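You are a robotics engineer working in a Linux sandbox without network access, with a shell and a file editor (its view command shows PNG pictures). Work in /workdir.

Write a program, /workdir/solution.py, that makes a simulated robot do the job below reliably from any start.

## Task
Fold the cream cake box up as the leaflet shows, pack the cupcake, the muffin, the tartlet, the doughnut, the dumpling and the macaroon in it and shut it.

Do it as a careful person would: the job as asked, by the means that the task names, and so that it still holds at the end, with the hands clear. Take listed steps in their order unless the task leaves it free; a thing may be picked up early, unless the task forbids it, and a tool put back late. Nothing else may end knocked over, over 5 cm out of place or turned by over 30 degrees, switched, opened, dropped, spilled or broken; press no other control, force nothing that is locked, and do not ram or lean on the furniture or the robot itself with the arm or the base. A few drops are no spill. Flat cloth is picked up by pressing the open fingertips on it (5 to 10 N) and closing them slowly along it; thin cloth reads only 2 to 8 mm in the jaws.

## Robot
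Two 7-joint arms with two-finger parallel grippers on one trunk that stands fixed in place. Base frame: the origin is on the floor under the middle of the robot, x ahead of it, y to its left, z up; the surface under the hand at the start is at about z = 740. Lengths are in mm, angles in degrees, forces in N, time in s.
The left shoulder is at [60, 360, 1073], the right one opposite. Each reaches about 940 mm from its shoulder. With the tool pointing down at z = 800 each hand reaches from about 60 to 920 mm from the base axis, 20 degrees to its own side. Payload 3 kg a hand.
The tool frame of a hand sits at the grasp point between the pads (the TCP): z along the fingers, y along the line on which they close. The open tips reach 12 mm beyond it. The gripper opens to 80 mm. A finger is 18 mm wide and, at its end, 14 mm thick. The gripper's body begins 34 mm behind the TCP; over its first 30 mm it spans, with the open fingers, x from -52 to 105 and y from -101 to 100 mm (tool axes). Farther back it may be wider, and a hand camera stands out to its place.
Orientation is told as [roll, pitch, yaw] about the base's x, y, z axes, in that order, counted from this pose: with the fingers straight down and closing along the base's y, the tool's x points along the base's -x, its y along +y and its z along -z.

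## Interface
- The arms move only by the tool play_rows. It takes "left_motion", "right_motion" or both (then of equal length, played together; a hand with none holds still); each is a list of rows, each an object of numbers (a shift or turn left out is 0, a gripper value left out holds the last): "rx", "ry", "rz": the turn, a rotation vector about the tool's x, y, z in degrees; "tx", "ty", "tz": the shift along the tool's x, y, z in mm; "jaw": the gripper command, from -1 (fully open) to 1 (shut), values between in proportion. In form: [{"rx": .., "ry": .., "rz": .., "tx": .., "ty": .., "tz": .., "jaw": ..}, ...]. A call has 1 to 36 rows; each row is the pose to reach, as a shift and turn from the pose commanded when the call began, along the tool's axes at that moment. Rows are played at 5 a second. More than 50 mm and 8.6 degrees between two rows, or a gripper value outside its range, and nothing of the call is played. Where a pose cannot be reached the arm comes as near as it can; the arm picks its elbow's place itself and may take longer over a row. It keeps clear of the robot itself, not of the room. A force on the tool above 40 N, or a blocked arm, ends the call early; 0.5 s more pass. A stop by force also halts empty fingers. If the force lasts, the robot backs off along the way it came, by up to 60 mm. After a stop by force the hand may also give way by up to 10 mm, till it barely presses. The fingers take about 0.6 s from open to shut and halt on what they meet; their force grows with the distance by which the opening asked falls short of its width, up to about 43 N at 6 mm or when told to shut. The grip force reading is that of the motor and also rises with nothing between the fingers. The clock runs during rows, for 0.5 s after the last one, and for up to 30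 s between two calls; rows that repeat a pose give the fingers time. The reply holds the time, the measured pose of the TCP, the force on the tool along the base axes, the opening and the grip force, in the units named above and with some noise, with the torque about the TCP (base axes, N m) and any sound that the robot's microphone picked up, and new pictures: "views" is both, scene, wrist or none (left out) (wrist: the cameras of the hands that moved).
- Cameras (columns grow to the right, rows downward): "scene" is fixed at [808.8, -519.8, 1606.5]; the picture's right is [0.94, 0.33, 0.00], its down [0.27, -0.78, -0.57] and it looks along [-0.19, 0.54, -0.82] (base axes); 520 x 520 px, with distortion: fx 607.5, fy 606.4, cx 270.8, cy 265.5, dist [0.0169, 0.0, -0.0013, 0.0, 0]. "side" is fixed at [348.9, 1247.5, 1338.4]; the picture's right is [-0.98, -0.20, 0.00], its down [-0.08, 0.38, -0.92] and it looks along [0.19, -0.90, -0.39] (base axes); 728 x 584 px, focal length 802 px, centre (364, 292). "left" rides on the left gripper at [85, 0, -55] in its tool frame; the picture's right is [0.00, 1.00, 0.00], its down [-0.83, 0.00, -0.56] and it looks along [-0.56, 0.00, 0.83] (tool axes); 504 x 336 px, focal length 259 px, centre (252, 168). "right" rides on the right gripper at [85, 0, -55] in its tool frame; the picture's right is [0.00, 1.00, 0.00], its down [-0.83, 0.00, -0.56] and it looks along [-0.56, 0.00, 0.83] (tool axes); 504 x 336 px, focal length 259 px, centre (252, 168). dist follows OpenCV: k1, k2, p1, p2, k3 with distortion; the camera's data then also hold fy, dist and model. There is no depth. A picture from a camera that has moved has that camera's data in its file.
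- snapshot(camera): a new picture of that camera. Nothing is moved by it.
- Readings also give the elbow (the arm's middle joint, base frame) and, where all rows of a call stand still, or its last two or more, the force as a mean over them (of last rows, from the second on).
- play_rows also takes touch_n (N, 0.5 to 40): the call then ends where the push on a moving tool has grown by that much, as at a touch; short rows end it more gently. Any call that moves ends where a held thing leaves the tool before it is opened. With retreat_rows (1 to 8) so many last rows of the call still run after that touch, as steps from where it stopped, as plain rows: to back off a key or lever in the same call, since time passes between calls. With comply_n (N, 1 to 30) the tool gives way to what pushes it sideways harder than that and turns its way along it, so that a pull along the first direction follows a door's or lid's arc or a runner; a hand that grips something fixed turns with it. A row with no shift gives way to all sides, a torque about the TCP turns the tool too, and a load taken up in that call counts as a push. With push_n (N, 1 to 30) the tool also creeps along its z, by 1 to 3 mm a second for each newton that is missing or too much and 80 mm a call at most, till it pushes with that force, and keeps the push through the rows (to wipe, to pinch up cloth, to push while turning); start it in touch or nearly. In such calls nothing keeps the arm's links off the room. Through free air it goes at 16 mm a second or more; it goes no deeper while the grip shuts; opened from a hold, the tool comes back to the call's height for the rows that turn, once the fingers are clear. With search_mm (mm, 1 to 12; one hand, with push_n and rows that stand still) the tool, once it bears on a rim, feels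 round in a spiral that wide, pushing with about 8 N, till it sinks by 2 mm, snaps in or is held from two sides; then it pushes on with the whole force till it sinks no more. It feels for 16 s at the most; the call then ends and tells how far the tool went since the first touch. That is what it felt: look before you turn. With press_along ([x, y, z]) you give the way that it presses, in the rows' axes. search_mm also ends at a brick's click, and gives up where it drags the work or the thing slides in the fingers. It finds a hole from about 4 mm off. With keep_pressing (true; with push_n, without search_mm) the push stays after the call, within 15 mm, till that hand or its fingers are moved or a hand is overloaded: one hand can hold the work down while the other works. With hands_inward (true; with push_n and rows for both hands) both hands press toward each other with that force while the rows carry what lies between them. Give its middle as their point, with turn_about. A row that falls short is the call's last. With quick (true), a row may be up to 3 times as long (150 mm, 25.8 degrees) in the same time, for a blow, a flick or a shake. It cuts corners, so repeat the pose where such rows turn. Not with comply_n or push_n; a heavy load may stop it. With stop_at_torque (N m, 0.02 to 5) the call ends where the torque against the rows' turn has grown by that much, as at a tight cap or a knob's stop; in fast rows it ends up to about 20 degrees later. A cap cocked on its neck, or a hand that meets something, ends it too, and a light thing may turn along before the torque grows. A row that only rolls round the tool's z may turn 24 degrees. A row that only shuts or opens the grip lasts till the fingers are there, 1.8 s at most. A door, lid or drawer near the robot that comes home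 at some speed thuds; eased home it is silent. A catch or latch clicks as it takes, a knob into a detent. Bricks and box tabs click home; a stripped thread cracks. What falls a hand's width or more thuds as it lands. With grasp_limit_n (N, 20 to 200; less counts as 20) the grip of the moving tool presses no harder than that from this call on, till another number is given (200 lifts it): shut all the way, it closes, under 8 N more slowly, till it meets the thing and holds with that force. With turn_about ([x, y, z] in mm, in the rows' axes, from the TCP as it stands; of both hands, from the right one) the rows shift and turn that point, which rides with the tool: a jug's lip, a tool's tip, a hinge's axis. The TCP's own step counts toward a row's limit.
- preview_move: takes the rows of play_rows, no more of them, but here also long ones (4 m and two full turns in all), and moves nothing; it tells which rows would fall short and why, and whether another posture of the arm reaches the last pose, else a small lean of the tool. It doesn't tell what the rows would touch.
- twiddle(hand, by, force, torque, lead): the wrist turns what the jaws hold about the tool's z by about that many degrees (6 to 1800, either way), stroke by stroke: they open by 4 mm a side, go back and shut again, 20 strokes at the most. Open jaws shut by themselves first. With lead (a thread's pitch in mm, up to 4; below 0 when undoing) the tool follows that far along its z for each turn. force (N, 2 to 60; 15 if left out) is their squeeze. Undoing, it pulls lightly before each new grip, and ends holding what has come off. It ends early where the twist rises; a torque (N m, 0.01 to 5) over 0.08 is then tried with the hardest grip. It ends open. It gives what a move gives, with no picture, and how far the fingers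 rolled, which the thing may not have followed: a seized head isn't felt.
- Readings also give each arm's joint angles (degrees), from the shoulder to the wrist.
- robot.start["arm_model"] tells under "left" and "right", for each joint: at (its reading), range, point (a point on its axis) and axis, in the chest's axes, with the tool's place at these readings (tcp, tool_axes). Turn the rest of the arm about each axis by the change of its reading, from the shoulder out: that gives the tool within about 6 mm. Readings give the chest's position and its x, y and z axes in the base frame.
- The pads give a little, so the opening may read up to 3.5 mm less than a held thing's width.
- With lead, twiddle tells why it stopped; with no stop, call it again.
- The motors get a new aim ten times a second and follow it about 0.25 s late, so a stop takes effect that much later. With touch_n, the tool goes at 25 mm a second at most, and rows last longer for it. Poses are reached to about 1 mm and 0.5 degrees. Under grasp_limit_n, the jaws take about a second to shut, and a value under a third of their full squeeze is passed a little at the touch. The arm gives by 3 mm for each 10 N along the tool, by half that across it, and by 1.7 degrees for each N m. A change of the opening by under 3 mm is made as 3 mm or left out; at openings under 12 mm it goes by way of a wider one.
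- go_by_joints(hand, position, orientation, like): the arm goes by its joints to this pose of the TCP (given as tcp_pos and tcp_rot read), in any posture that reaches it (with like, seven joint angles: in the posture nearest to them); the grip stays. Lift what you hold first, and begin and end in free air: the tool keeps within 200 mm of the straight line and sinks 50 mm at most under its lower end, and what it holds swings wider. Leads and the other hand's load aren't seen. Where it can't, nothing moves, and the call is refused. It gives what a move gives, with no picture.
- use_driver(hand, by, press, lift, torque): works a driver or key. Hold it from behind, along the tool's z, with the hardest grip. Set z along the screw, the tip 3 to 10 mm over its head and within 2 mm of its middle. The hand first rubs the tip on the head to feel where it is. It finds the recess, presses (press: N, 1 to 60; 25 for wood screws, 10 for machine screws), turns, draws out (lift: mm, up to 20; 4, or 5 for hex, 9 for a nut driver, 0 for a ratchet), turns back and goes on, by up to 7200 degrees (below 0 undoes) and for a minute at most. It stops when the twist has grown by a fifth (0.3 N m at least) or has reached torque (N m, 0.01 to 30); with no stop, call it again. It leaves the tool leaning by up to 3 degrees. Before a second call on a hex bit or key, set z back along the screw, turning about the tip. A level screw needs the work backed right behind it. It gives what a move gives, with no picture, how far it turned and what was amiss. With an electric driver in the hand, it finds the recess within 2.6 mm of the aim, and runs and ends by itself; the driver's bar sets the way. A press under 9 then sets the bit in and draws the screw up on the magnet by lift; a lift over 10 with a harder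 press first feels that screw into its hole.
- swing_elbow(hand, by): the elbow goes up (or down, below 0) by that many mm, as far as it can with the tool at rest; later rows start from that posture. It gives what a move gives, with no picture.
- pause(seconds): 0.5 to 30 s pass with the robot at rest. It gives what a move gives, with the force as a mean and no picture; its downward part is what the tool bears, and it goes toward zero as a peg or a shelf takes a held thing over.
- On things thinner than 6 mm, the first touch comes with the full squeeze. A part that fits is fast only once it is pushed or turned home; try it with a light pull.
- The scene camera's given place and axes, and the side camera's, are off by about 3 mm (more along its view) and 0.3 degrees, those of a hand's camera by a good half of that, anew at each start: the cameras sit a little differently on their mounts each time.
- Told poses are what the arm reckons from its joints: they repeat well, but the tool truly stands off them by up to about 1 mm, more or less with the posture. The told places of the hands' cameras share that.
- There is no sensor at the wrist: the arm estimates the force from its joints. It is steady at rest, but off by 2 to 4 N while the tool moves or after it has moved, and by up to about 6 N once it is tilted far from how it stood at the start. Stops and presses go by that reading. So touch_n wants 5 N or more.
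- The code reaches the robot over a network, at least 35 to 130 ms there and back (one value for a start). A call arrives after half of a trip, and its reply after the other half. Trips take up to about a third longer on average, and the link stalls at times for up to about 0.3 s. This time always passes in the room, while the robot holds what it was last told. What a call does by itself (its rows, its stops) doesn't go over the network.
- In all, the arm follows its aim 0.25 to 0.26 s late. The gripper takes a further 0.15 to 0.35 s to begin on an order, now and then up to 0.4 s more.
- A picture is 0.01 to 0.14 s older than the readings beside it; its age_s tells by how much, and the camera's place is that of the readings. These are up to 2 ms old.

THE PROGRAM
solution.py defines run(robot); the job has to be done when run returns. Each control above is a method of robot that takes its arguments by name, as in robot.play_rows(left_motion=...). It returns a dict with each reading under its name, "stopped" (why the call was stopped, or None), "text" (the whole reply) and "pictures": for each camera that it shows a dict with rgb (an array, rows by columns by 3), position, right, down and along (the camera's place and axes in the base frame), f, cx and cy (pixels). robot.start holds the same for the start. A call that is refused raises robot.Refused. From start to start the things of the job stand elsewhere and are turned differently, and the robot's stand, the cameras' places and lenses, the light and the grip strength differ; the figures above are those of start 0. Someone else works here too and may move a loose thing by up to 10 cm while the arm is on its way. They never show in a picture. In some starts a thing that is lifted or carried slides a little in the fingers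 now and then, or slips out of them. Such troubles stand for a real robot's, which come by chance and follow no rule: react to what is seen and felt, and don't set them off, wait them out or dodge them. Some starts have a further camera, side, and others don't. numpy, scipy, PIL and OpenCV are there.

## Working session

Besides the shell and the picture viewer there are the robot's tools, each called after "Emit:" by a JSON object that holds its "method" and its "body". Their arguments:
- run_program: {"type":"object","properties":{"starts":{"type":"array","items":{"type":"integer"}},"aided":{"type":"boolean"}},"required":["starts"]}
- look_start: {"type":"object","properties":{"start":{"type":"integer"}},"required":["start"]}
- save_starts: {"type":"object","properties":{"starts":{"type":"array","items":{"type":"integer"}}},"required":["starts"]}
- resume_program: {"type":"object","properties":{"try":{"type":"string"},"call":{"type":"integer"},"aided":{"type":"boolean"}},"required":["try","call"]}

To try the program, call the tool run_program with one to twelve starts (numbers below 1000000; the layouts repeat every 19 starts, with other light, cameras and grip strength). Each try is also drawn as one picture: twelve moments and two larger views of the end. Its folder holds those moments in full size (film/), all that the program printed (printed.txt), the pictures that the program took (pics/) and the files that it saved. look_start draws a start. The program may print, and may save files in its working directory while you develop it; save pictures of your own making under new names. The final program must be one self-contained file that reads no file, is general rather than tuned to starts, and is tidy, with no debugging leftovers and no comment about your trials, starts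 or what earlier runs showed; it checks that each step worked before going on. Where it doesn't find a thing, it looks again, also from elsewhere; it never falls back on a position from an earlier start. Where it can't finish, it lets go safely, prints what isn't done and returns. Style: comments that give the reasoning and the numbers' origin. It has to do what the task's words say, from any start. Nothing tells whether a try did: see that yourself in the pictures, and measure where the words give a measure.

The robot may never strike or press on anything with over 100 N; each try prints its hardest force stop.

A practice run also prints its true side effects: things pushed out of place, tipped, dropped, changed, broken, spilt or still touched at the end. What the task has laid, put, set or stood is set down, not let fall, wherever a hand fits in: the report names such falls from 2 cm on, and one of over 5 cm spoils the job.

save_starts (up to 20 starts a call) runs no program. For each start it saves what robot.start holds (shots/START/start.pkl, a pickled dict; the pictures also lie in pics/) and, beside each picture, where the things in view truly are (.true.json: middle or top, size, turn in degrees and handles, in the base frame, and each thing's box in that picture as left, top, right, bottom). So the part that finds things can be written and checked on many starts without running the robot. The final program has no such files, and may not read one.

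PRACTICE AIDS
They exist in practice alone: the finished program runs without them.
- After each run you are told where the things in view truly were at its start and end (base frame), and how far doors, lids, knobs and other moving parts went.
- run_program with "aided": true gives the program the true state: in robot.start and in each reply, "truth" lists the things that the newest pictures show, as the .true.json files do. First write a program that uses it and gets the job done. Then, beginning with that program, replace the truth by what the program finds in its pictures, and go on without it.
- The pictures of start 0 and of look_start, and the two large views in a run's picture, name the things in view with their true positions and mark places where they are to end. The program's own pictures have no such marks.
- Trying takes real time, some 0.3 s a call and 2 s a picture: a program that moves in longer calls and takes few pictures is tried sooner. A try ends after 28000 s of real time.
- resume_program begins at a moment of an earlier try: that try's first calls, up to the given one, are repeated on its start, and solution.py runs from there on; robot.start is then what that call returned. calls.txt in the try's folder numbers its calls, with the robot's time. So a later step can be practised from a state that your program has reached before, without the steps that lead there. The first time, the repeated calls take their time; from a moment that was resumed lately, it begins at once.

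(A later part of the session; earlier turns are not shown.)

```bash
cd /workdir && ls src dev && wc -l src/*.py && cat src/a_head.py src/b_box.py src/c_arm.py
```

```text
dev:
a.png
b.png
c.png
crop.py
curl.py
dry.py
dry2_old.py
e.py
e1.py
e2.py
e3.py
e4.py
e5.py
e6.py
e7.py
ed.py
exp.py
feas.py
final.sh
food.py
go.sh
harness.py
kin.py
lg.sh
lib.py
lib0.py
mk.py
mk.sh
mk9.sh
mont.png
mont.py
multi.py
ortho.py
over.py
plans.py
prev.pkl
rr.py
sm.sh
sm2.sh
src_ctx10
src_ctx4
src_ctx6
src_ctx9
src_diag
stops.py
t.py
t1.py
t2.py
t3.py
t4.py
tile.py
top.py
why.py
x1.py
x10.py
x11.py
x12.py
x13.py
x14.py
x15.py
x16.py
x17.py
x18.py
x19.py
x2.py
x20.py
x21.py
x22.py
x23.py
x24.py
x25.py
x26.py
x3.py
x4.py
x5.py
x6.py
x7.py
x8.py
x9.py
y1.py
y10.py
y11.py
y2.py
y3.py
y4.py
y5.py
y6.py
y7.py
y8.py
y9.py

src:
a_head.py
b_box.py
c_arm.py
d_sight.py
e_plan.py
f_look.py
g_fold.py
h_pack.py
i_shut.py
j_job.py
z_run.py
   62 src/a_head.py
   98 src/b_box.py
  244 src/c_arm.py
  280 src/d_sight.py
  168 src/e_plan.py
  147 src/f_look.py
  495 src/g_fold.py
  140 src/h_pack.py
  101 src/i_shut.py
   72 src/j_job.py
   14 src/z_run.py
 1821 total
"""Fold the cake box, pack the six pastries and shut the lid."""
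import heapq
import re
from collections import namedtuple
from contextlib import suppress
from functools import lru_cache
from itertools import chain, islice, permutations, product

import cv2
import numpy as np
from scipy import ndimage, signal
from scipy.spatial import KDTree
from scipy.spatial.transform import Rotation

HANDS = ('left', 'right')
OTHER = {'left': 'right', 'right': 'left'}
UP = np.array([0.0, 0.0, 1.0])
DOWNWARD = np.diag([-1.0, 1.0, -1.0])      # the tool's axes at roll, pitch and yaw 0
TABLE = 740.0

Pose = namedtuple('Pose', 'p R w')         # TCP, tool axes as columns, opening of the jaws


class Setback(Exception):
    """A step has gone wrong; it can be tried again after a fresh look."""


class Dropped(Setback):
    """The hand does not hold what it should."""


class Unfinished(Exception):
    """A step has failed too often."""


def unit(v):
    v = np.asarray(v, float)
    return v / max(np.linalg.norm(v), 1e-12)


def cos_sin(degrees):
    return np.cos(np.radians(degrees)), np.sin(np.radians(degrees))


def bearing(v):
    return np.degrees(np.arctan2(v[1], v[0]))


def wrap(degrees):
    return (degrees + 180) % 360 - 180


def turn(axis, degrees):
    x, y, z = unit(axis)
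    c, s = cos_sin(degrees)
    K = np.array([[0, -z, y], [z, 0, -x], [-y, x, 0]])
    return np.eye(3) + s * K + (1 - c) * K @ K


def shifted(pose, by):
    return pose._replace(p=pose.p + by)


# ---------------------------------------------------------------------------- the box
# Box frame: the origin is on the table under the middle of the floor, v points to the lid,
# u to the right side (away from the robot), z up. The cut is measured off the flat blank.
CARD = 2.8
Panel = namedtuple('Panel', 'parent hinge out length outline')


def make_panels():
    panels = {}

    def add(name, parent, hinge, out, length, outline):
        panels[name] = Panel(parent, np.r_[hinge, CARD / 2], np.r_[out, 0.0], length, np.array(outline, float))

    def across(half):
        return half + [(-u, v) for u, v in reversed(half)]

    add('floor', None, (0, 0), (0, 1), 0, across([(99, -76.5), (99, 76.5)]))
    add('front wall', 'floor', (0, -76.5), (0, -1), 43.1, across([(99, -119.6), (99, -76.5)]))
    add('wall top', 'front wall', (0, -119.6), (0, -1), 6.7, across([(96, -126.3), (96, -119.6)]))
    add('inner wall', 'wall top', (0, -126.3), (0, -1), 41.3, across([(93.5, -167.6), (96, -126.3)]))
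    add('back wall', 'floor', (0, 76.5), (0, 1), 43.2, across([(99, 76.5), (99, 119.7)]))
    add('lid', 'back wall', (0, 119.7), (0, 1), 143.8, across([(94.4, 119.7), (94.4, 263.5)]))
    add('lid flap', 'lid', (0, 263.5), (0, 1), 35.5, across([(89, 263.5), (77, 299)]))
    for side, s in (('left', -1), ('right', 1)):
        def mirror(outline):
            return [(s * u, v) for u, v in outline][::s]
        add(side + ' side', 'floor', (s * 99, 0), (s, 0), 43,
            mirror([(99, -74.5), (142, -74.5), (142, 74.5), (99, 74.5)]))
        add(side + ' front ear', side + ' side', (s * 120, -73.3), (0, -1), 56.1,
            mirror([(101, -73.3), (101, -129.4), (129, -129.4), (140, -110), (140, -73.3)]))
        add(side + ' back ear', side + ' side', (s * 120, 73.3), (0, 1), 51.7,
            mirror([(101, 73.3), (140, 73.3), (140, 104), (129.5, 125), (101, 125)]))
        add(side + ' lid wing', 'lid', (s * 94.4, 205), (s, 0), 35.4,
            mirror([(94.4, 126), (108, 131.5), (121, 146), (129.8, 167), (129.8, 244), (94.4, 257)]))
    return panels


PANELS = make_panels()
FRONT = ('front wall', 'wall top', 'inner wall')
LOCKED = (90, 85, 95)                      # these creases' angles with the tabs in their slots
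TRAY = {**dict(zip(FRONT, LOCKED)), 'left side': 89, 'right side': 89, 'left front ear': 90, 'right front ear': 90}
TABS = [np.array([(38, -167.6), (40, -170.7), (68, -170.7), (70, -167.6)]) * [s, 1] for s in (-1, 1)]    # on the inner wall


def along_outline(outline, spacing):
    """Points at about that spacing round a closed outline."""
    return np.vstack([np.linspace(a, b, int(np.linalg.norm(b - a) / spacing) + 1, endpoint=False)
                      for a, b in zip(outline, np.roll(outline, -1, 0))])


class Box:
    """Where the box lies and how far each crease is folded."""

    def __init__(self, x, y, yaw, angles=None):
        self.origin = np.array([x, y, TABLE])
        self.yaw = yaw
        self.axes = turn(UP, yaw)
        self.angles = dict(angles or dict.fromkeys(PANELS, 0.0))

    def bent(self, angles):
        return Box(*self.origin[:2], self.yaw, {**self.angles, **angles})

    def slope(self):
        """How far the lid has come round in all; 180 is shut."""
        return self.angles['back wall'] + self.angles['lid']

    def point(self, u, v, z=0.0):
        return self.origin + self.axes @ [u, v, z]

    def heading(self, degrees):
        return self.axes @ [*cos_sin(degrees), 0]

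    def local(self, p):
        return (p - self.origin) @ self.axes

    def frame(self, name):
        """Turn and shift that take a panel from the flat blank to the base frame."""
        panel = PANELS[name]
        if panel.parent is None:
            return self.axes, self.origin
        R, t = self.frame(panel.parent)
        fold = turn([panel.out[1], -panel.out[0], 0], self.angles[name])
        return R @ fold, t + R @ (panel.hinge - fold @ panel.hinge)

    def crease(self, name):
        """A crease's middle, the way in which its panel points when flat, and the way in which it folds."""
        panel = PANELS[name]
        R, t = self.frame(panel.parent)
        return R @ panel.hinge + t, R @ panel.out, R[:, 2]

    def place(self, name, flat, z=CARD / 2):
        R, t = self.frame(name)
        return np.c_[flat, np.full(len(flat), z)] @ R.T + t

    def rim(self, spacing=10):
        return np.vstack([self.place(name, along_outline(panel.outline, spacing)) for name, panel in PANELS.items()])


# ---------------------------------------------------------------------------- hands and arms
TIP = 12.0             # the fingertips' end along the tool's z
HALF_FINGER = 8.75     # half a finger's width
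FINGER = 14.0          # a fingertip's thickness
# The hand as boxes (x, y and z from-to in tool axes): body, plug, camera with its arm, wrist.
BODY = [(-31, 31, -45, 45, -105, -34), (-26, 26, -80, 80, -105, -34), (-20, 20, -102, 102, -110, -34),
        (-52, -28, -22, 22, -77, -42), (72, 110, -16, 16, -80, -47), (30, 75, -7, 7, -95, -65),
        (-44, 44, -44, 44, -230, -105), (-45, 0, 40, 80, -150, -105), (-12, 12, -84, -44, -126, -105)]
# The whole arm as spheres: on the hand (x, y, z, radius), on the forearm, which bulges to one
# side (back from the wrist, sideways, radius), and two at the elbow.
HAND_BALLS = np.array([(0, y, -72, 42) for y in (-72, -25, 25, 72)] + [(90, 0, -63, 28), (0, -45, -10, 28), (0, 45, -10, 28)]
                      + [(0, 0, z, 47) for z in (-140, -175, -210, -245)])
FOREARM_BALLS = np.array([(0, -9, 52), (0, 35, 52), (0, 82, 50), (50, 95, 34), (95, 88, 32), (140, 80, 32),
                          (180, 50, 44), (220, 0, 56), (275, 0, 56), (330, 0, 56)])
RADII = np.r_[HAND_BALLS[:, 3], FOREARM_BALLS[:, 2], 62, 62]


def hand_boxes(opening, fingers=True):
    """Middles and half sizes of the boxes that make up a hand."""
    boxes = list(BODY)
    for a, b, top, end in ((0, FINGER, -7, TIP), (5, 22, -21, -7), (11, 26, -41, -21)) if fingers else ():
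        a, b = a + opening / 2, b + opening / 2
        boxes += [(-9, 9, a, b, top, end), (-9, 9, -b, -a, top, end)]
    boxes = np.array(boxes, float).reshape(-1, 3, 2)
    return boxes.mean(2), np.diff(boxes)[..., 0] / 2


@lru_cache(None)
def hand_skin(opening):
    points = []
    for middle, half in zip(*hand_boxes(opening)):
        grid = np.stack(np.meshgrid(*[np.linspace(-1, 1, int(h / 9) + 2) for h in half]), -1).reshape(-1, 3)
        points.append(middle + grid[(abs(grid) == 1).any(1)] * half)
    return np.vstack(points)


def hand_points(pose):
    return hand_skin(round(pose.w)) @ pose.R.T + pose.p


def hand_gap(pose, points, fingers=True):
    """Least distance from a hand to some points; 60 stands for anything more."""
    local = (points - pose.p) @ pose.R
    local = local[(abs(local - [30, 0, -110]) < [142, 162, 182]).all(1)]
    if not len(local):
        return 60.0
    middle, half = hand_boxes(pose.w, fingers)
    d = abs(local[:, None] - middle) - half
    return min(60.0, (np.linalg.norm(np.maximum(d, 0), axis=2) + np.minimum(d.max(2), 0)).min())


def lean_and_yaw(R):
    """An orientation as a yaw followed by a lean (a level rotation vector)."""
    axis = np.array([R[1, 2], -R[0, 2], 0])
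    lean = unit(axis) * np.arctan2(np.linalg.norm(axis), -R[2, 2])
    return lean, bearing((R[1, 1] - R[0, 0], -R[1, 0] - R[0, 1]))


class Arm:
    """One arm's kinematics after robot.start['arm_model'], for many poses at once."""

    def __init__(self, start, hand):
        model = start['arm_model'][hand]
        axes, origin = np.array(start['chest axes']).T, np.array(start['chest position'])
        self.at, self.range = np.radians(model['at']), np.radians(model['range'])
        self.points = np.array(model['point']) @ axes.T + origin
        self.axes = np.array([unit(axes @ a) for a in model['axis']])
        self.tool = Pose(axes @ model['tcp'] + origin, axes @ np.array(model['tool_axes']).T, 80)
        self.shoulder = self.points[0]

    def forward(self, q):
        R, t = np.tile(np.eye(3), (len(q), 1, 1)), np.zeros((len(q), 3))
        points, axes = [], []
        for i, (point, axis) in enumerate(zip(self.points, self.axes)):
            points.append(R @ point + t)
            axes.append(R @ axis)
            R = R @ Rotation.from_rotvec(np.outer(q[:, i] - self.at[i], axis)).as_matrix()
            t = points[-1] - R @ point
        return R @ self.tool.p + t, R @ self.tool.R, np.stack(points, 1), np.stack(axes, 1)

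    def easy_yaw(self, p):
        """The yaw at which the last joint stands in the middle of its range."""
        return bearing(p - self.shoulder) + np.sign(self.axes[6, 2]) * np.degrees(self.range[6].mean())

    def twist(self, pose):
        return wrap(lean_and_yaw(pose.R)[1] - self.easy_yaw(pose.p))

    def yaw(self, pose):
        """A pose's yaw, counted the way round that the last joint can go."""
        return self.easy_yaw(pose.p) + self.twist(pose)

    def carried(self, pose, p):
        """The pose taken to another place without turning the last joint."""
        return Pose(p, turn(UP, bearing(p - self.shoulder) - bearing(pose.p - self.shoulder)) @ pose.R, pose.w)

    def solve(self, poses, joints):
        """For each pose: whether it is in reach with 4 degrees to spare, and the arm's spheres there."""
        p, R = np.array([pose.p for pose in poses]), np.array([pose.R for pose in poses])
        q = np.tile(np.radians(joints), (len(p), 1))
        tcp, tool, _, _ = self.forward(q[:1])
        now = Pose(tcp[0], tool[0], 0)
        swing = np.radians(bearing((p - self.shoulder).T) - bearing(now.p - self.shoulder))
        q[:, 0] += np.sign(self.axes[0, 2]) * swing
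        q[:, 6] += np.sign(self.axes[6, 2]) * (np.radians(np.array([self.yaw(x) for x in poses]) - self.yaw(now)) - swing)
        low, high = (self.range + np.radians([4, -4])).T
        low[3] = np.radians(36)            # the arm is stretched out at 27 degrees
        free = np.ones_like(q)             # a joint at its limit leaves the work to the others
        for _ in range(30):
            tcp, tool, points, axes = self.forward(q)
            error = np.c_[(p - tcp) / 300, Rotation.from_matrix(R @ tool.transpose(0, 2, 1)).as_rotvec()]
            size = np.linalg.norm(error, axis=1)
            J = np.concatenate([np.cross(axes, tcp[:, None] - points) / 300, axes], 2) * free[..., None]
            error *= np.minimum(1, 0.3 / (size + 1e-9))[:, None]
            step = J @ np.linalg.solve(J.transpose(0, 2, 1) @ J + 2e-3 * np.eye(6), error[..., None])
            q = np.clip(q + free * step[..., 0], low, high)
            free = np.where((q > low) & (q < high), 1, 0.15)
        wrist, elbow = points[:, 5], points[:, 3]
        back = axes[:, 4] * np.sign((axes[:, 4] * (elbow - wrist)).sum(1))[:, None]
        spheres = ([tcp + tool @ ball[:3] for ball in HAND_BALLS]
                   + [wrist + a * back - b * axes[:, 5] for a, b, _ in FOREARM_BALLS]
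                   + [elbow + k * axes[:, 3] for k in (-50, 50)])
        return size < 0.003, np.stack(spheres, 1)

    def give(self, p, force):
        """How far past its true place the tool must be aimed to exert this force (mm per N, as felt)."""
        R = turn(UP, bearing(p - self.shoulder))
        return R @ np.array([[0.3, 0, 0.17], [0, 0.55, 0], [0.17, 0, 0.5]]) @ R.T @ force


def arm_gap(a, b):
    """Least distance between two arms' spheres; leading axes are kept."""
    d = np.linalg.norm(a[..., :, None, :] - b[..., None, :, :], axis=-1)
    d[..., :9, :9] = np.inf                # hand against hand is left to the finer boxes
    return (d - RADII[:, None] - RADII).min((-1, -2))


def told(base, poses):
    """Poses as the robot wants them: shifts and turns from a base pose, in its axes."""
    rows, last = [], np.zeros(3)
    for pose in poses:
        spin = Rotation.from_matrix(base.R.T @ pose.R).as_rotvec(degrees=True)
        last = min((spin, spin - 360 * unit(spin)), key=lambda r: np.linalg.norm(r - last))
        values = np.r_[(pose.p - base.p) @ base.R, last, np.clip(1 - pose.w / 40, -1, 1)]
        rows.append(dict(zip(('tx', 'ty', 'tz', 'rx', 'ry', 'rz', 'jaw'), values.tolist())))
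    return rows


class Motion:
    """Plays poses given in the base frame and keeps track of what is commanded."""

    def __init__(self, robot):
        self.robot = robot
        self.reply = robot.start
        self.clicks = 0
        self.arms = {hand: Arm(robot.start, hand) for hand in HANDS}
        self.aim = {hand: self.pose(hand) for hand in HANDS}

    def pose(self, hand):
        R = Rotation.from_euler('xyz', self.reply[hand + '_tcp_rot'], degrees=True).as_matrix() @ DOWNWARD
        return Pose(np.array(self.reply[hand + '_tcp_pos'], float), R, self.reply[hand + '_grip_width'])

    def force(self, hand):
        return np.array(self.reply[hand + '_wrist_force'], float)

    def solve(self, hand, poses):
        return self.arms[hand].solve(poses, self.reply[hand + '_joint angles'])

    def rows(self, hand, way, step=45, start=None, degrees=7):
        """Cuts a way into rows of at most so many mm and degrees."""
        arm, rows, a = self.arms[hand], [], start or self.aim[hand]
        for b in way:
            leans = np.array([lean_and_yaw(x.R)[0] for x in (a, b)])
            yaws = np.array([arm.yaw(a), arm.yaw(b)])
            angle = np.hypot(np.degrees(np.linalg.norm(leans[1] - leans[0])), yaws[1] - yaws[0])
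            n = int(np.ceil(max(np.linalg.norm(b.p - a.p) / step, angle / degrees, 1) - 1e-6))
            for k in np.arange(1, n + 1) / n:
                mix = np.array([1 - k, k])
                R = Rotation.from_rotvec(mix @ leans).as_matrix() @ turn(UP, mix @ yaws) @ DOWNWARD
                rows.append(Pose(a.p + k * (b.p - a.p), R, b.w))
            a = b
        return rows

    def braked(self, hand, rows):
        """Adds rows so that the fingertips slow down to 10 mm/s as they near the table: a blow grows with speed."""
        eased = [self.aim[hand]]
        for pose in rows:
            while True:
                high, low = (hand_points(x)[:, 2].min() - TABLE for x in (eased[-1], pose))
                parts = (high - low) / max(2.05, (high - 6) / 2.5)
                if parts <= 1:
                    break
                eased.append(Pose(eased[-1].p + (pose.p - eased[-1].p) / (parts + 0.05), pose.R, pose.w))
            eased.append(pose)
        return eased[1:]

    def play(self, ways, step=45, **options):
        """Takes one hand or both along their ways. A stop, or a row that falls short, is a setback."""
        rows = {hand: self.braked(hand, self.rows(hand, way, step)) for hand, way in ways.items()}
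        count, first = max(map(len, rows.values())), 0
        rows = {hand: poses + [poses[-1]] * (count - len(poses)) for hand, poses in rows.items()}
        while first < count:
            motion = {hand + '_motion': told(self.aim[hand], poses[first:first + 36]) for hand, poses in rows.items()}
            reply = self.robot.play_rows(**motion, **options)
            ended = re.search(r'stopped in row (\d+)', reply['text'])
            first = min(count, first + (max(1, int(ended[1])) if ended else 36))
            self.aim.update({hand: poses[first - 1] for hand, poses in rows.items()})
            self.take(reply, rows)

    def rehearse(self, legs):
        """Asks the robot whether its arms could make these moves, one after the other."""
        states = [dict(self.aim)]
        for hand, way in legs:
            states += [{**states[-1], hand: pose} for pose in self.rows(hand, way, 500, states[-1][hand], 80)]
        motion = {hand + '_motion': told(self.aim[hand], [state[hand] for state in states[1:37]]) for hand, _ in legs}
        try:
            return 'short' not in self.robot.preview_move(**motion)['text']
        except self.robot.Refused:
            return False

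    def reckon_anew(self, hand):
        """An unloaded hand stands within about a millimetre and half a degree of what is commanded."""
        aim, pose = self.aim[hand], self.pose(hand)
        if np.linalg.norm(pose.p - aim.p) > 1.7 or abs(pose.R - aim.R).max() > 0.015:
            self.aim[hand] = pose._replace(w=aim.w)

    def take(self, reply, moved=()):
        self.reply = reply
        self.clicks += reply['text'].count('click')
        trouble = reply['stopped'] or ('a pose was out of reach' if 'out of reach' in reply['text'] else '')
        if trouble:
            # The robot now holds the poses that it got to; an overload also lets the other hand go slack.
            for hand in HANDS:
                if hand in moved or np.linalg.norm(self.force(hand)) < 14:
                    self.reckon_anew(hand)
            # A light grip is often taken for a lost one; the pictures tell whether it is.
            if 'left the tool' not in trouble:
                raise Setback(trouble)

    def move(self, hand, way, step=45, **options):
        self.play({hand: way}, step, **options)

    def wait(self, seconds):
        self.take(self.robot.pause(seconds=seconds))
```

```bash
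cd /workdir && cat src/g_fold.py
```

```text
# ---------------------------------------------------------------------------- folding
PRESS = 27             # N with which one hand pins the card while the other folds
JAW_STEP = 3.2         # the jaws make no smaller moves
SPAN = 76              # opening at which one pad works an edge while the other finger rests behind the crease
LOOP = 12              # radius of the circles in which the box is moved to turn it
ROLL_OPENING = 28
# These three creases' angles on the way. The inner wall has to curl first: coming in low, it drags the ears along.
ROLL = [(15, 14, 6), (18, 24, 11), (20, 38, 13), (24, 52, 13), (28, 66, 12), (40, 64, 10), (52, 62, 9), (64, 60, 8),
        (74, 60, 8), (82, 62, 8), (86, 72, 9), (88, 82, 10)]
# What they may spring back to if the tabs miss their slots: by `overbend`, less what their weight takes off.
SPRUNG = list(product((33, 47), (56,), (10, 35, 61)))


def overbend(rest):
    """Creases keep 63 % of the bend beyond their first 7 degrees, if it is held for some seconds."""
    return rest / 0.63 + 7.4


def fork(box, name, spot, heading, flip, bite, sink):
    """An open hand with one pad at a spot on a panel's free edge, `bite` mm of it below that edge.

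    The other fingertip keeps the card down behind the crease, `sink` mm deep; while it presses, the
    jaws close so that it needn't slide. With no sink it rides in the air instead.
    """
    reach = SPAN + FINGER / 2
    edge = box.place(name, [spot], 0)[0]
    line = edge - box.place(PANELS[name].parent, [spot - reach * np.array(cos_sin(heading))], CARD - (sink or 0))[0]
    roll = np.degrees(np.arcsin(unit(line)[2]) - np.arcsin(bite / np.linalg.norm(line)))
    c, s = cos_sin(-3 if sink is None else min(roll, 14 if bite else 11))
    out = unit(line * [1, 1, 0])
    across, down = c * out + s * UP, s * out - c * UP
    opening = SPAN - JAW_STEP * round((reach - line @ across) / JAW_STEP) * ((sink or 0) > 0)
    R = np.column_stack([np.cross(flip * across, down), flip * across, down])
    return Pose(edge + (bite - TIP) * down - opening / 2 * across, R, opening)


def tongs(box, name, along, back, flip, bite, squeeze):
    """An open hand astride a crease: one fingertip presses the card down `back` mm behind it, and
    the other pad reaches `bite` mm past the panel's free edge."""
    panel, reach = PANELS[name], SPAN + FINGER / 2
    spot = (panel.hinge + panel.length * panel.out + along * np.cross(UP, panel.out))[:2]
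    edge = box.place(name, [spot], 0)[0]
    anchor = box.place(panel.parent, [spot - (panel.length + back) * panel.out[:2]], CARD - 5)[0]
    out, ray = box.axes @ panel.out, box.frame(name)[0] @ panel.out
    down, bite = -UP, min(bite, edge[2] - TABLE - 3) if ray @ out > 0 else bite
    for _ in range(4):
        lip = edge + bite * (down if down @ out > -ray @ out else -ray)
        across = unit(lip - anchor)
        down = across[2] * out - (across @ out) * UP
    opening = SPAN - JAW_STEP * round((reach - (lip - anchor) @ across + squeeze) / JAW_STEP)
    R = np.column_stack([np.cross(flip * across, down), flip * across, down])
    return Pose(lip - TIP * down - (opening + squeeze) / 2 * across, R, opening)


def behind(box, name, along, R, bite, clear=0.0):
    """Shut fingertips behind a rising panel: `bite` mm below its edge at first, on its outer face beyond upright."""
    panel, out = PANELS[name], box.axes @ PANELS[name].out
    ray, across = box.frame(name)[0] @ panel.out, np.cross(UP, out)
    c, s = ray @ out, ray[2]
    face = s * out - c * UP
    edge = box.crease(name)[0] + along * across + panel.length * ray + CARD / 2 * face
    corners = np.array(list(product((-HALF_FINGER, HALF_FINGER), (-FINGER, FINGER), (TIP,)))) @ R.T
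    if c >= 0:
        # While the panel is low it takes some squeeze for friction to lift it.
        lead = ((corners - bite * R[:, 2]) @ out).min() + np.interp(c, (0.35, 0.85), (0, 3))
        return Pose(edge + (clear - lead) * out - (min(bite, edge[2] - TABLE - 3) + corners[:, 2].min()) * UP, R, 0)
    lead = corners[np.argmin(corners @ face)]
    return Pose(edge - bite * ray + clear * face - lead + (lead @ across) * across, R, 0)


def behind_ear(box, name, R, lean, angle, clear=0.0):
    """Shut fingertips against an ear's outer face, 38 mm from its crease.

    A push higher up would tip the side inward and dig the ear's end into the card. So the tool leans
    till the tips lead the fingers' wider roots, and they rise as they go, which keeps that end up.
    """
    middle, out, inward = box.crease(name)
    c, s = cos_sin(angle)
    inward = unit(inward * [1, 1, 0])
    ray, face = c * out + s * inward, s * out - c * inward
    R = turn(np.cross(UP, face), lean) @ R
    u, v, _ = box.local(middle)
    corners = np.array(list(product((-HALF_FINGER, HALF_FINGER), (-FINGER, FINGER), (0,)))) @ R.T
    root = box.point(np.sign(u) * 101, v, np.interp(angle, (15, 90, 145), (7, 20, 15)))
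    point = root + 38 * ray + ((corners @ face).max() + CARD / 2 + clear) * face
    return Pose(point - TIP * R[:, 2] - corners[:, 2].min() * UP, R, 0)


def roller(box, R, angles, clear=0.0):
    """Parted fingers, one behind the other, with the first one's back against the inner wall's edge."""
    box, ahead = box.bent(dict(zip(FRONT, angles))), box.heading(90)
    if sum(angles) < 90:
        spot = box.place('inner wall', [(0, -167)], 0)[0] + 7 * R[:, 2]
    else:
        spot = box.place('inner wall', [(0, -159)], 0)[0]
    return Pose(spot - TIP * R[:, 2] - (ROLL_OPENING / 2 + FINGER + clear) * ahead, R, ROLL_OPENING)


def stirrup(box, R, angle, clear=0.0, opening=60):
    """Parted fingers that lean back, so that the rear pad gets behind the front wall while the other
    finger stays beyond the inner wall. Once that has been bent, it no longer pulls the front wall up."""
    tool = turn(box.heading(0), np.interp(angle, (50, 90), (32, 18))) @ R
    ahead = np.sign(tool[:, 1] @ box.heading(90)) * tool[:, 1]
    corner = box.bent({'front wall': angle}).place('front wall', [(0, -119.6)], 0)[0]
    lip = corner + 7 * (tool[:, 2] if angle < 65 else -unit(corner - box.point(0, -78)))
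    return Pose(lip - TIP * tool[:, 2] + (opening / 2 - clear) * ahead, tool, opening)


def astride_wall(box, R, z, opening, pitch=0, lean=0):
    """Fingertips at that height, with the outer pad on the upright front wall; folded double, that is 9.5 mm thick."""
    tool = turn(box.heading(180), lean) @ R @ turn([0, 1, 0], pitch)
    return Pose(box.point(0, -78.3 + max(opening, 9.5) / 2, z) - TIP * tool[:, 2], tool, opening)


def hovering(pose):
    return at_height(pose, max(pose.p[2] + 15, TABLE + HOVER + TIP))


class Folder(Watcher):
    """The strokes that fold the card. In each, one hand pins the card down and the other works."""
    lockings = 0                            # how often the front wall has been pinched and pressed home

    def placings(self, gain):
        """Yields distinct placings, the roomiest first, to which the box can be slid and that are better by `gain`."""
        rim = self.box.local(self.box.rim(25))
        leaflet, pastries = KDTree(self.leaflet[:, :2]), KDTree(self.loose + [(0, 0)])
        inward = np.array([unit([-y, x]) for x, y in np.roll(self.table, -1, 0) - self.table])
        now = np.r_[self.box.origin[:2], self.box.yaw]

        def gaps(placing):
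            points = placed(rim, *placing)[:, :2]
            return np.array([leaflet.query(points)[0].min(), pastries.query(points)[0].min() - CUP,
                             (points @ inward.T - (self.table * inward).sum(1)).min(),
                             np.linalg.norm(points - self.arms['left'].shoulder[:2], axis=1).min()])

        def cost(placing):
            # A palm overhangs the edge that it works by 70 mm, a pair of fingers by 60. The right arm
            # reaches 790 mm with the tool upright, and the left one has little play within 300 mm.
            far = np.linalg.norm(placing[:2] - self.arms['right'].shoulder[:2])
            cramped = np.maximum(np.r_[[100, 65, 15, 315] - gaps(placing), far - 690], 0) / [25, 15, 15, 25, 50]
            return cramped @ cramped + (wrap(placing[2]) / 15) ** 2 + np.linalg.norm(placing - now) / 150

        steps = np.arange(-160, 161, 20)
        placings = now + grid(steps, steps, np.arange(-48, 49, 8))
        costs = np.array([cost(placing) for placing in placings])
        least = np.minimum([12, 12, -20, 0], gaps(now) - [2, 2, 15, 0])
        given = [now]
        for goal in placings[np.argsort(costs)[:(costs < cost(now) - gain).sum()]]:
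            distinct = np.linalg.norm((given - goal) * [1, 1, 3], axis=1).min() > 35
            if distinct and all((gaps(placing) >= least).all() for placing in np.linspace(now, goal, 16)):
                given.append(goal)
                yield goal

    def slide(self, placing):
        """Rubber grips the card better than the table does, so two fingertips on the floor take the box along."""
        now = np.r_[self.box.origin[:2], self.box.yaw]
        # The floor rubs on the table farther out than the fingertips do, so it turns only while it glides:
        # a degree takes about 14 mm. What the way lacks of that is made up by small circles.
        straight = np.linalg.norm((placing - now)[:2])
        loops = np.ceil(max(0, 14 * abs(placing[2] - now[2]) - straight) / (2 * np.pi * LOOP))
        shares = np.linspace(0, 1, int((straight + 2 * np.pi * LOOP * loops) / 5) + 2)
        boxes = [Box(*now + k * (placing - now) + LOOP * min(1, 2 * loops * min(k, 1 - k)) * np.r_[cos_sin(360 * loops * k), 0])
                 for k in shares]
        options = []
        for hand, yaw, pitch in product(HANDS, range(0, 360, 45), (0, 15)):
            way = [tip_at(box.point(0, 15, CARD), upright(box.yaw + yaw, pitch), 70) for box in boxes]
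            if hand_gap(way[0], self.standing()) > 2:
                options.append(Option(hand, way[::4] + way[-1:], pitch / 20, way))
        options = self.in_reach(self.clear_of_things(options, self.leaflet))[0]
        if not options:
            raise Setback('no hand can slide the box')
        hand, _, _, way = min(options, key=lambda option: option.cost)
        sink = self.arms[hand].give(way[0].p, -10 * UP)
        self.travel(OTHER[hand], self.home(OTHER[hand], self.aim[OTHER[hand]]))
        self.travel(hand, hovering(way[0]))
        self.confirm(hand)
        self.move(hand, [shifted(pose, sink) for pose in way] + [shifted(way[-1], z * UP) for z in (-3, 0, 5, 15)])
        self.box = Box(*placing, self.box.angles)

    def holds(self, moving):
        """Ways to pin the card with shut fingertips: on the floor, or where that is too near, on a flat wall beside it."""
        rows = (-60, -30, 0, 30, 60)
        spots = list(product((-80, -45, 0, 45, 80), rows))
        for side, s in (('left side', -1), ('right side', 1)):
            if side not in moving and not self.box.angles[side]:
                spots += [(120 * s, v) for v in rows]
        for name, v in (('front wall', -105), ('back wall', 105)):
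            if max(moving.values()) >= 90 and name not in moving and not self.box.angles[name]:
                spots += [(u, v) for u in (-70, 0, 70)]
        options = []
        for spot, yaw, pitch in product(spots, range(0, 360, 30), (-17, 0, 20, 35)):
            pose = tip_at(self.box.point(*spot, CARD), upright(self.box.yaw + yaw, pitch), 0)
            options += [Option(hand, [pose, hovering(pose)], abs(pitch) / 40, spot) for hand in HANDS]
        return options

    def press(self, hold):
        """The arm's stiffness changes with its posture, so the second half of the press goes by the force felt."""
        hand, pose = hold.hand, hold.poses[0]
        sink = self.arms[hand].give(pose.p, -PRESS / 2 * UP)
        self.holder = hold
        self.move(hand, [shifted(pose, UP * z) for z in (6, 3)] + [shifted(pose, sink * k) for k in np.linspace(0, 1, 4)])
        if self.force(hand)[2] < PRESS / 4:
            raise Setback('the card is not pinned')
        self.move(hand, [shifted(pose, sink * min(2, PRESS / self.force(hand)[2]))], 2)

    def part_way(self, moving, k):
        return {name: self.box.angles[name] + k * (angle - self.box.angles[name]) for name, angle in moving.items()}

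    def rehearsed(self, pairs, spare):
        """Yields the pairs that the arms can manage with so many mm to spare, with the moves there and at work."""
        for stroke, hold in pairs:
            legs = self.legs({hold.hand: shifted(hold.poses[0], UP * 12), stroke.hand: stroke.poses[0]})
            # The arms lean toward each other as they work, and the card may shift.
            nearer = spare * unit(hold.poses[0].p - stroke.poses[-1].p)
            work = [(hold.hand, hold.poses[:1]), (stroke.hand, [shifted(pose, nearer) for pose in stroke.poses + stroke.poses[:1]])]
            if legs and self.rehearse(legs + work):
                yield stroke, hold, legs, work

    def find_room(self, strokes, holds, pair_cost, boxes):
        """Slides the box to where one of the strokes can be done."""
        def pairs_at(placing):
            there = [Box(*placing, box.angles) for box in boxes]
            R = there[0].axes @ self.box.axes.T
            moved = [[x._replace(poses=[Pose(there[0].point(*self.box.local(p)), R @ tool, w) for p, tool, w in x.poses])
                      for x in options] for options in (strokes, holds)]
            return list(islice(self.pairs(*moved, pair_cost, there), 4))

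        now = np.r_[self.box.origin[:2], self.box.yaw]
        # A slide may fall short by a third, so if possible that much of it should do.
        for (share, spare), placing in product(((0.65, 22), (1, 7)), islice(self.placings(-25), 60)):
            if pairs_at(now + share * (placing - now)) and any(self.rehearsed(pairs_at(placing), spare)):
                return self.slide(placing)

    def set_up(self, strokes, moving, pair_cost, holds=None):
        """Pins the card with one hand and brings the other one over the start of the best stroke."""
        boxes = [self.box.bent(self.part_way(moving, k)) for k in (0, 0.5, 0.75, 1)]
        holds = holds or self.holds(moving)
        pairs = list(islice(self.pairs(strokes, holds, pair_cost, boxes), 12))
        for stroke, hold, legs, work in chain(self.rehearsed(pairs, 22), self.rehearsed(pairs, 7)):
            self.follow(legs)
            # An arm that holds still no longer takes its elbow out of the way.
            if self.rehearse(work[1:]):
                self.press(hold)
                if self.strike_off(self.confirm(stroke.hand)):
                    raise Setback('a pastry has been moved')
                self.guesses = [self.part_way(moving, k) for k in np.linspace(0.08, 1, 12)]
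                return stroke
        self.find_room(strokes, holds, pair_cost, boxes)
        raise Setback('the hands found no room at the ' + next(iter(moving)))

    def lean_in(self, hand, out, wanted):
        """Both arms are springy, so they lean toward each other until the force is there."""
        for _ in range(3):
            missing = wanted - self.force(hand) @ out
            if missing < 1.2:
                break
            # The holder slides at 0.7 of its downward force, which its own push may lessen.
            held = self.force(OTHER[hand])
            pushes = {hand: -missing * out,
                      OTHER[hand]: np.clip(12 + held @ out, 0, missing) * out - max(0, PRESS - 1 - held[2]) * UP}
            self.play({h: [shifted(self.aim[h], self.arms[h].give(self.aim[h].p, f) + 0.1 * f)]
                       for h, f in pushes.items()}, 2.5)

    def lift_edge(self, hand, first, stages, out, force, grounded):
        """Presses a pad against an edge and takes it up by friction, for as long as the edge stays on."""
        holder, pinned = OTHER[hand], self.aim[OTHER[hand]]
        beside = shifted(first, 5 * out)
        self.move(hand, [shifted(beside, z * UP) for z in (30, 12, 5, 3, 1.5, 0, -1 * grounded)])
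        # Where the table has stopped the hand, that height is the true one.
        level = UP * (self.pose(hand).p[2] - beside.p[2] - 0.8) * grounded
        self.move(hand, [shifted(first, level - 3 * out)], 2)
        for way in stages:
            self.lean_in(hand, out, force)
            offset = self.aim[hand].p - first.p
            self.move(hand, [shifted(pose, offset) for pose in way])
            first = way[-1]
            if self.force(hand) @ out < force / 3 - 3:
                break
        self.wait(3)
        self.play({holder: [pinned], hand: [shifted(first, 12 * out)]}, 4)

    def edge_height(self, name, spot):
        return self.box.place(name, [spot], 0)[0, 2] - TABLE

    def pry(self, name, spots, moving, force):
        """Gets the edge of a panel up, which bends the creases in `moving` to those angles."""
        def pose_at(how, k):
            box = self.box.bent({n: np.interp(k, (0, 1 if angle else 0.4), (self.box.angles[n], angle))
                                 for n, angle in moving.items()})
            # A finger that pressed the card on the table would rob a pad with no bite of its slight hold.
            sink = min(10 * k, 2.5) if bite else -min(1 + 10 * k, 2)
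            return fork(box, name, *how, bite, sink if name == next(iter(moving)) else None)

        def pair_cost(stroke, hold):
            # The push has to aim at the holding hand, or the card swivels.
            spot, heading, _ = stroke.how
            return (np.subtract(hold.how, spot) @ cos_sin(heading + 90) / 20) ** 2

        height = self.edge_height(name, spots[0][0])
        bite = min(height - 2, 12) if height > 4 else 0
        strokes = []
        for hand, (spot, heading), flip in product(HANDS, spots, (1, -1)):
            how = spot, heading, flip
            start = shifted(pose_at(how, 0), 5 * self.box.heading(heading))
            strokes.append(Option(hand, [hovering(start), start, pose_at(how, 1)], 0, how))
        hand, _, _, how = self.set_up(strokes, moving, pair_cost)
        out = self.box.heading(how[1])
        # With no bite a loaded edge creeps off the pad in a few seconds, so there is no time to feel for the force.
        hurry = bite == 0 and force > 10
        way = [pose_at(how, k) for k in np.linspace(0, 1, 14 if hurry else 24)[1:]]
        stages = [way] if hurry else [way[:5], way[5:9], way[9:]]
        self.lift_edge(hand, pose_at(how, 0), stages, out, force, bite == 0)
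        # The panel springs back after the finger, which has to be past its whole arc before it rises.
        self.move(hand, [shifted(self.aim[hand], max(0, (pose_at(how, 0.3).p - self.aim[hand].p) @ out + 8) * out)], 12)

    def push_over(self, name, peak):
        """Bends a side that stands off the table to that angle and holds it there while the crease sets."""
        def pose_at(how, angle, clear=0.0):
            return behind(self.box.bent({name: angle}), name, *how, 8, clear)

        start, sign, strokes = self.box.angles[name], PANELS[name].out[0], []
        for hand, along, yaw, pitch in product(HANDS, (-52, -18, 18, 52), range(0, 360, 90), (-12, 0, 15)):
            how = along, upright(self.box.yaw + yaw, pitch)
            first = pose_at(how, start, 9)
            strokes.append(Option(hand, [hovering(first), first, pose_at(how, peak)], abs(pitch) / 8, how))
        # From 134 degrees on, the ears meet the flat walls and give way outward.
        moving = {name: peak, **{ear: -25 for ear, panel in PANELS.items() if panel.parent == name}}
        hand, _, _, how = self.set_up(strokes, moving, lambda a, b: ((sign * a.how[0] - b.how[1]) / 40) ** 2)
        self.move(hand, self.rows(hand, [pose_at(how, start, 9)], 20)
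                  + [pose_at(how, start, 4)] + [pose_at(how, angle) for angle in np.linspace(start, peak, 50)])
        self.move(hand, [shifted(self.aim[hand], self.aim[hand].p - self.pose(hand).p)], 1.5)    # as far as the arm has given
        self.wait(5)
        self.move(hand, [pose_at(how, a) for a in np.linspace(peak, 95, 6)[1:]] + [pose_at(how, 70, 6)], 20)

    def fold_side(self, name):
        s = PANELS[name].out[0]
        if self.box.angles[name] < 18:
            # The pad holds a flat edge with 15 to 20 N: with less it slips, with more it rides over.
            self.pry(name, [((142 * s, v), 90 - 90 * s) for v in range(-60, 61, 15)], {name: 55}, 17.5 if self.box.angles[name] < 5 else 14)
        else:
            self.push_over(name, 151)

    def fold_ear(self, name, rest):
        now, peak = self.box.angles[name], overbend(rest)
        # The danger is greatest half way, so that is where the fingers' flat face should meet the ear.
        ahead = self.box.bent({name: 55}).frame(name)[0][:, 2]
        strokes = []
        for hand, yaw, lean, sway in product(HANDS, range(0, 360, 30), (8, 15), (0, 12, 24, 34)):
            R = turn(self.box.heading(0 if hand == 'right' else 180), sway) @ upright(self.box.yaw + yaw)
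            start, *way = (behind_ear(self.box, name, R, lean, *at) for at in ((now, 14), (55, 0), (peak, 0)))
            # 33 mm up, at the ear's top, each finger stands out 9 mm more than at its tip.
            _, across, down = unit(ahead * [1, 1, 0]) @ way[0].R
            lead = 33 * down - 9 * abs(across)
            if lead > 0:
                strokes.append(Option(hand, [hovering(start), start] + way, max(0, 6 - lead) / 2 + sway / 12, (R, lean)))
        hand, _, _, how = self.set_up(strokes, {name: peak}, lambda a, b: np.linalg.norm(a.poses[1].p - b.poses[0].p) / 300)
        self.move(hand, [behind_ear(self.box, name, *how, now, 14)], 20)
        self.move(hand, [behind_ear(self.box, name, *how, angle) for angle in np.linspace(now, peak, 15)], touch_n=20)
        self.wait(4)
        self.move(hand, [behind_ear(self.box, name, *how, angle, 2) for angle in np.linspace(peak, rest - 15, 5)[1:]], 20)

    def roll_front(self):
        """Curls the inner wall over the ears while the front wall rises, then pinches the two together."""
        def way(R):
            if now[0] > 22 and sum(now) > 115:
                rise = [stirrup(self.box, R, angle) for angle in np.linspace(now[0], 90, 8)]
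                return [stirrup(self.box, R, now[0], 8)] + rise + [stirrup(self.box, R, 90, 0, 36)] * 3
            return [roller(self.box, R, now, 8)] + [roller(self.box, R, x) for x in [now] + ROLL if sum(x) >= sum(now)]

        now = [self.box.angles[name] for name in FRONT]
        strokes = []
        for hand, yaw in product(HANDS, (0, 180)):
            R = upright(self.box.yaw + yaw)
            poses = way(R)
            strokes.append(Option(hand, [hovering(poses[0]), poses[0], poses[-6], astride_wall(self.box, R, 10, ROLL_OPENING)], 0, R))
        hand, _, _, R = self.set_up(strokes, dict(zip(FRONT, LOCKED)), lambda a, b: abs(b.how[0]) / 30 + b.how[1] / 100)
        self.guesses += [dict(zip(FRONT, angles)) for angles in ROLL + SPRUNG]
        self.move(hand, way(R)[:1], 12)
        self.move(hand, way(R), 14)
        self.curl_under(hand, R)
        self.lock_front(hand, R)

    def curl_under(self, hand, R):
        """The inner wall drags the ears along until they slip back from under it. They need time for that, so
        the hand goes down in short steps, and eases off if they stick."""
        z = 41
        for _ in range(32):
            # The front wall may lean out by 10 degrees, so the outer finger keeps off until it is past its top.
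            off = np.interp(z, (26, 38), (0, 4 * JAW_STEP))
            self.move(hand, [shifted(astride_wall(self.box, R, z, ROLL_OPENING + off), off * self.box.heading(-90))], 1.6)
            if z == 3:
                return
            # The wall between the fingers now keeps the box in place. Its jerks would only jar the other hand.
            if self.pose(hand).p[2] < TABLE + TIP + 42:
                self.let_go()
            z = 50 if self.force(hand)[2] > 24 else max(3, z - (3 if z > 27 else 4.6))
        raise Setback('the inner wall sticks')

    def lock_front(self, hand, R):
        def at(*where):
            return astride_wall(self.box, R, *where)

        # The tabs ride on the floor, so the inner wall has to rise by 3 mm between the pads. Rocking lets it.
        self.move(hand, [at(7, opening) for opening in (20, 13) for _ in range(4)])
        for _ in range(4):
            self.move(hand, [at(7, 6.6, pitch) for pitch in (0, 0, 4, 8, 4, 0, -4, -8, -4, 0, 0)])
            if self.pose(hand).w < 10.5:
                break
        # The tabs are now over their slots. As the hand pulls down and leans inward by 10 degrees,
        # the inner pad sinks 2 mm more than the outer one and takes them in.
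        self.move(hand, [at(-1, 6.6, 0, lean) for lean in (0, 0, 2, 4, 6, 8, 10, 10, 7, 4, 0, 0)], 2)
        self.move(hand, [at(4, 12)] * 4 + [at(8, 24)] * 4, 3)
        self.move(hand, [at(58, 24)] * 2 + [at(58, 0)] * 4, 15)
        # A press on the top seats them, each with a click.
        for force in (25, 32):
            self.move(hand, [shifted(at(46, 0), self.arms[hand].give(self.aim[hand].p, -force * UP))] * 3, 2)
            if self.clicks >= len(TABS):
                break
        self.move(hand, [at(55, 0)], 4)
        self.lockings += 1

    def locked(self):
        """Tabs that miss their slots may stick on the floor for minutes and keep the wall up, so their clicks
        are the proof. In case those went unheard, three whole goes count as well."""
        return self.box.angles['front wall'] >= 80 and (self.clicks >= len(TABS) or self.lockings >= 3)

    def fold_front(self):
        if self.edge_height('inner wall', (0, -167.6)) < 14:
            self.pry('inner wall', [((u, -167.6), -90) for u in (0, -20, 20)], dict(zip(FRONT, (30, 24, 12))), 17.5)
        else:
            self.roll_front()

    def flex_back(self, hand, spots, peak, end, holds=None):
        """Pinches an upright panel at one of these spots and swings it up about the back crease, then down to `end`."""
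        def pose_at(how, angle, opening):
            spot, R = how
            # The panel pivots between the pads, by 42 degrees at the most.
            return Pose(hinge + turn(axis, angle) @ (spot - hinge), turn(axis, angle * max(0, 1 - 42 / peak)) @ R, opening)

        hinge, axis, strokes = self.box.point(0, 76.5), self.box.heading(0 if hand == 'left' else 180), []
        for spot, yaw, lean in product(spots, (90, 270), (3, -2, -12)):
            how = spot, turn(axis, lean) @ upright(self.box.yaw + yaw)
            first = pose_at(how, 0, 24)
            strokes.append(Option(hand, [hovering(first), first, pose_at(how, peak, 0)], abs(lean) / 6, how))
        how = self.set_up(strokes, {'back wall': max(8, end)}, lambda a, b: (90 - b.how[1]) / 50, holds).how
        self.guesses += [{'back wall': angle, 'lid': 0} for angle in range(10, 30, 2)]
        self.move(hand, [pose_at(how, 0, 24)] * 2 + [pose_at(how, 0, 1)] * 5, 12)
        self.move(hand, [pose_at(how, angle, 1) for angle in np.r_[2:peak:2, [peak] * 8, peak:end:-4, end]])
        self.move(hand, [pose_at(how, end, 24)] * 4)

    def tip_tray(self):
        """Breaks the back crease by tipping the tray up while the back wall is pinned; the lid then hovers.
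        Lifted by its far end, the lid might give way at its own crease instead."""
        holds = [Option('left', [pose, hovering(pose)], 0, (u, 90)) for u, pitch in product((-17, 17), (41, 44))
                 for pose in [tip_at(self.box.point(u, 90, CARD), upright(self.box.yaw + 90, pitch), 0)]]
        self.flex_back('right', [self.box.point(u, -44, 43) for u in (-99, 99)], 42, 1, holds)

    def lift_by_wing(self, peak, end):
        """Once the wings stand, they are the handles by which the lid is raised."""
        self.flex_back('left', [self.box.place(side + ' lid wing', [(u, 220)])[0] for side, u in zip(HANDS, (-126, 126))], peak, end)

    def pinch_over(self, name, along, peak):
        """Overbends a wing between the jaws, so that no sideways push can swivel the box."""
        def pose_at(how, angle):
            box = self.box.bent({name: angle, 'back wall': 0, 'lid': 0})
            return tongs(box, name, along, back, *how, np.interp(angle, (start, start + 15, 110), (0, 7, 4)))

        def ready(how):
            return shifted(pose_at(how, start), 4 * self.box.axes @ PANELS[name].out)._replace(w=80)

        start = self.box.angles[name]
        back = SPAN + 3 - PANELS[name].length * cos_sin(start)[0]
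        # A deeper bite needs more force but less roll, of which the wrist has little near the shoulder.
        strokes = [Option(hand, [shifted(ready(how), 60 * UP), ready(how), pose_at(how, 115), pose_at(how, peak)], how[1] / 3, how)
                   for hand in HANDS for how in product((1, -1), (10, 14, 18))]
        hand, _, _, how = self.set_up(strokes, {name: peak, 'back wall': 0}, lambda a, b: abs(b.how[0]) / 40 + abs(b.how[1]) / 60)
        self.move(hand, [ready(how)], 15)
        self.move(hand, [pose_at(how, angle) for angle in np.linspace(start, peak, 34)])
        self.wait(4)
        self.move(hand, [shifted(self.aim[hand], z * UP) for z in (3, 8, 16, 30, 55)])

    def fold_on_lid(self, name):
        """Wings and flap are too short to be lifted flat. With the lid hovering, a pad gets under them."""
        s = PANELS[name].out[0]
        # A wing is taken at its corner and pushed toward the tray, since only there the other hand finds room.
        spots = [((129.8 * s, 244), 90 - 46 * s)] if s else [((u, 299), 90) for u in (0, -50, 50)]
        if s and self.box.angles[name] > 25:
            self.pinch_over(name, -25 * s, 162)
        elif self.edge_height(name, spots[0][0]) >= 8:
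            self.pry(name, spots, {name: 75, 'back wall': 0, 'lid': 0}, 14)
        elif s:
            self.tip_tray()
        else:
            self.lift_by_wing(36, 4)
```

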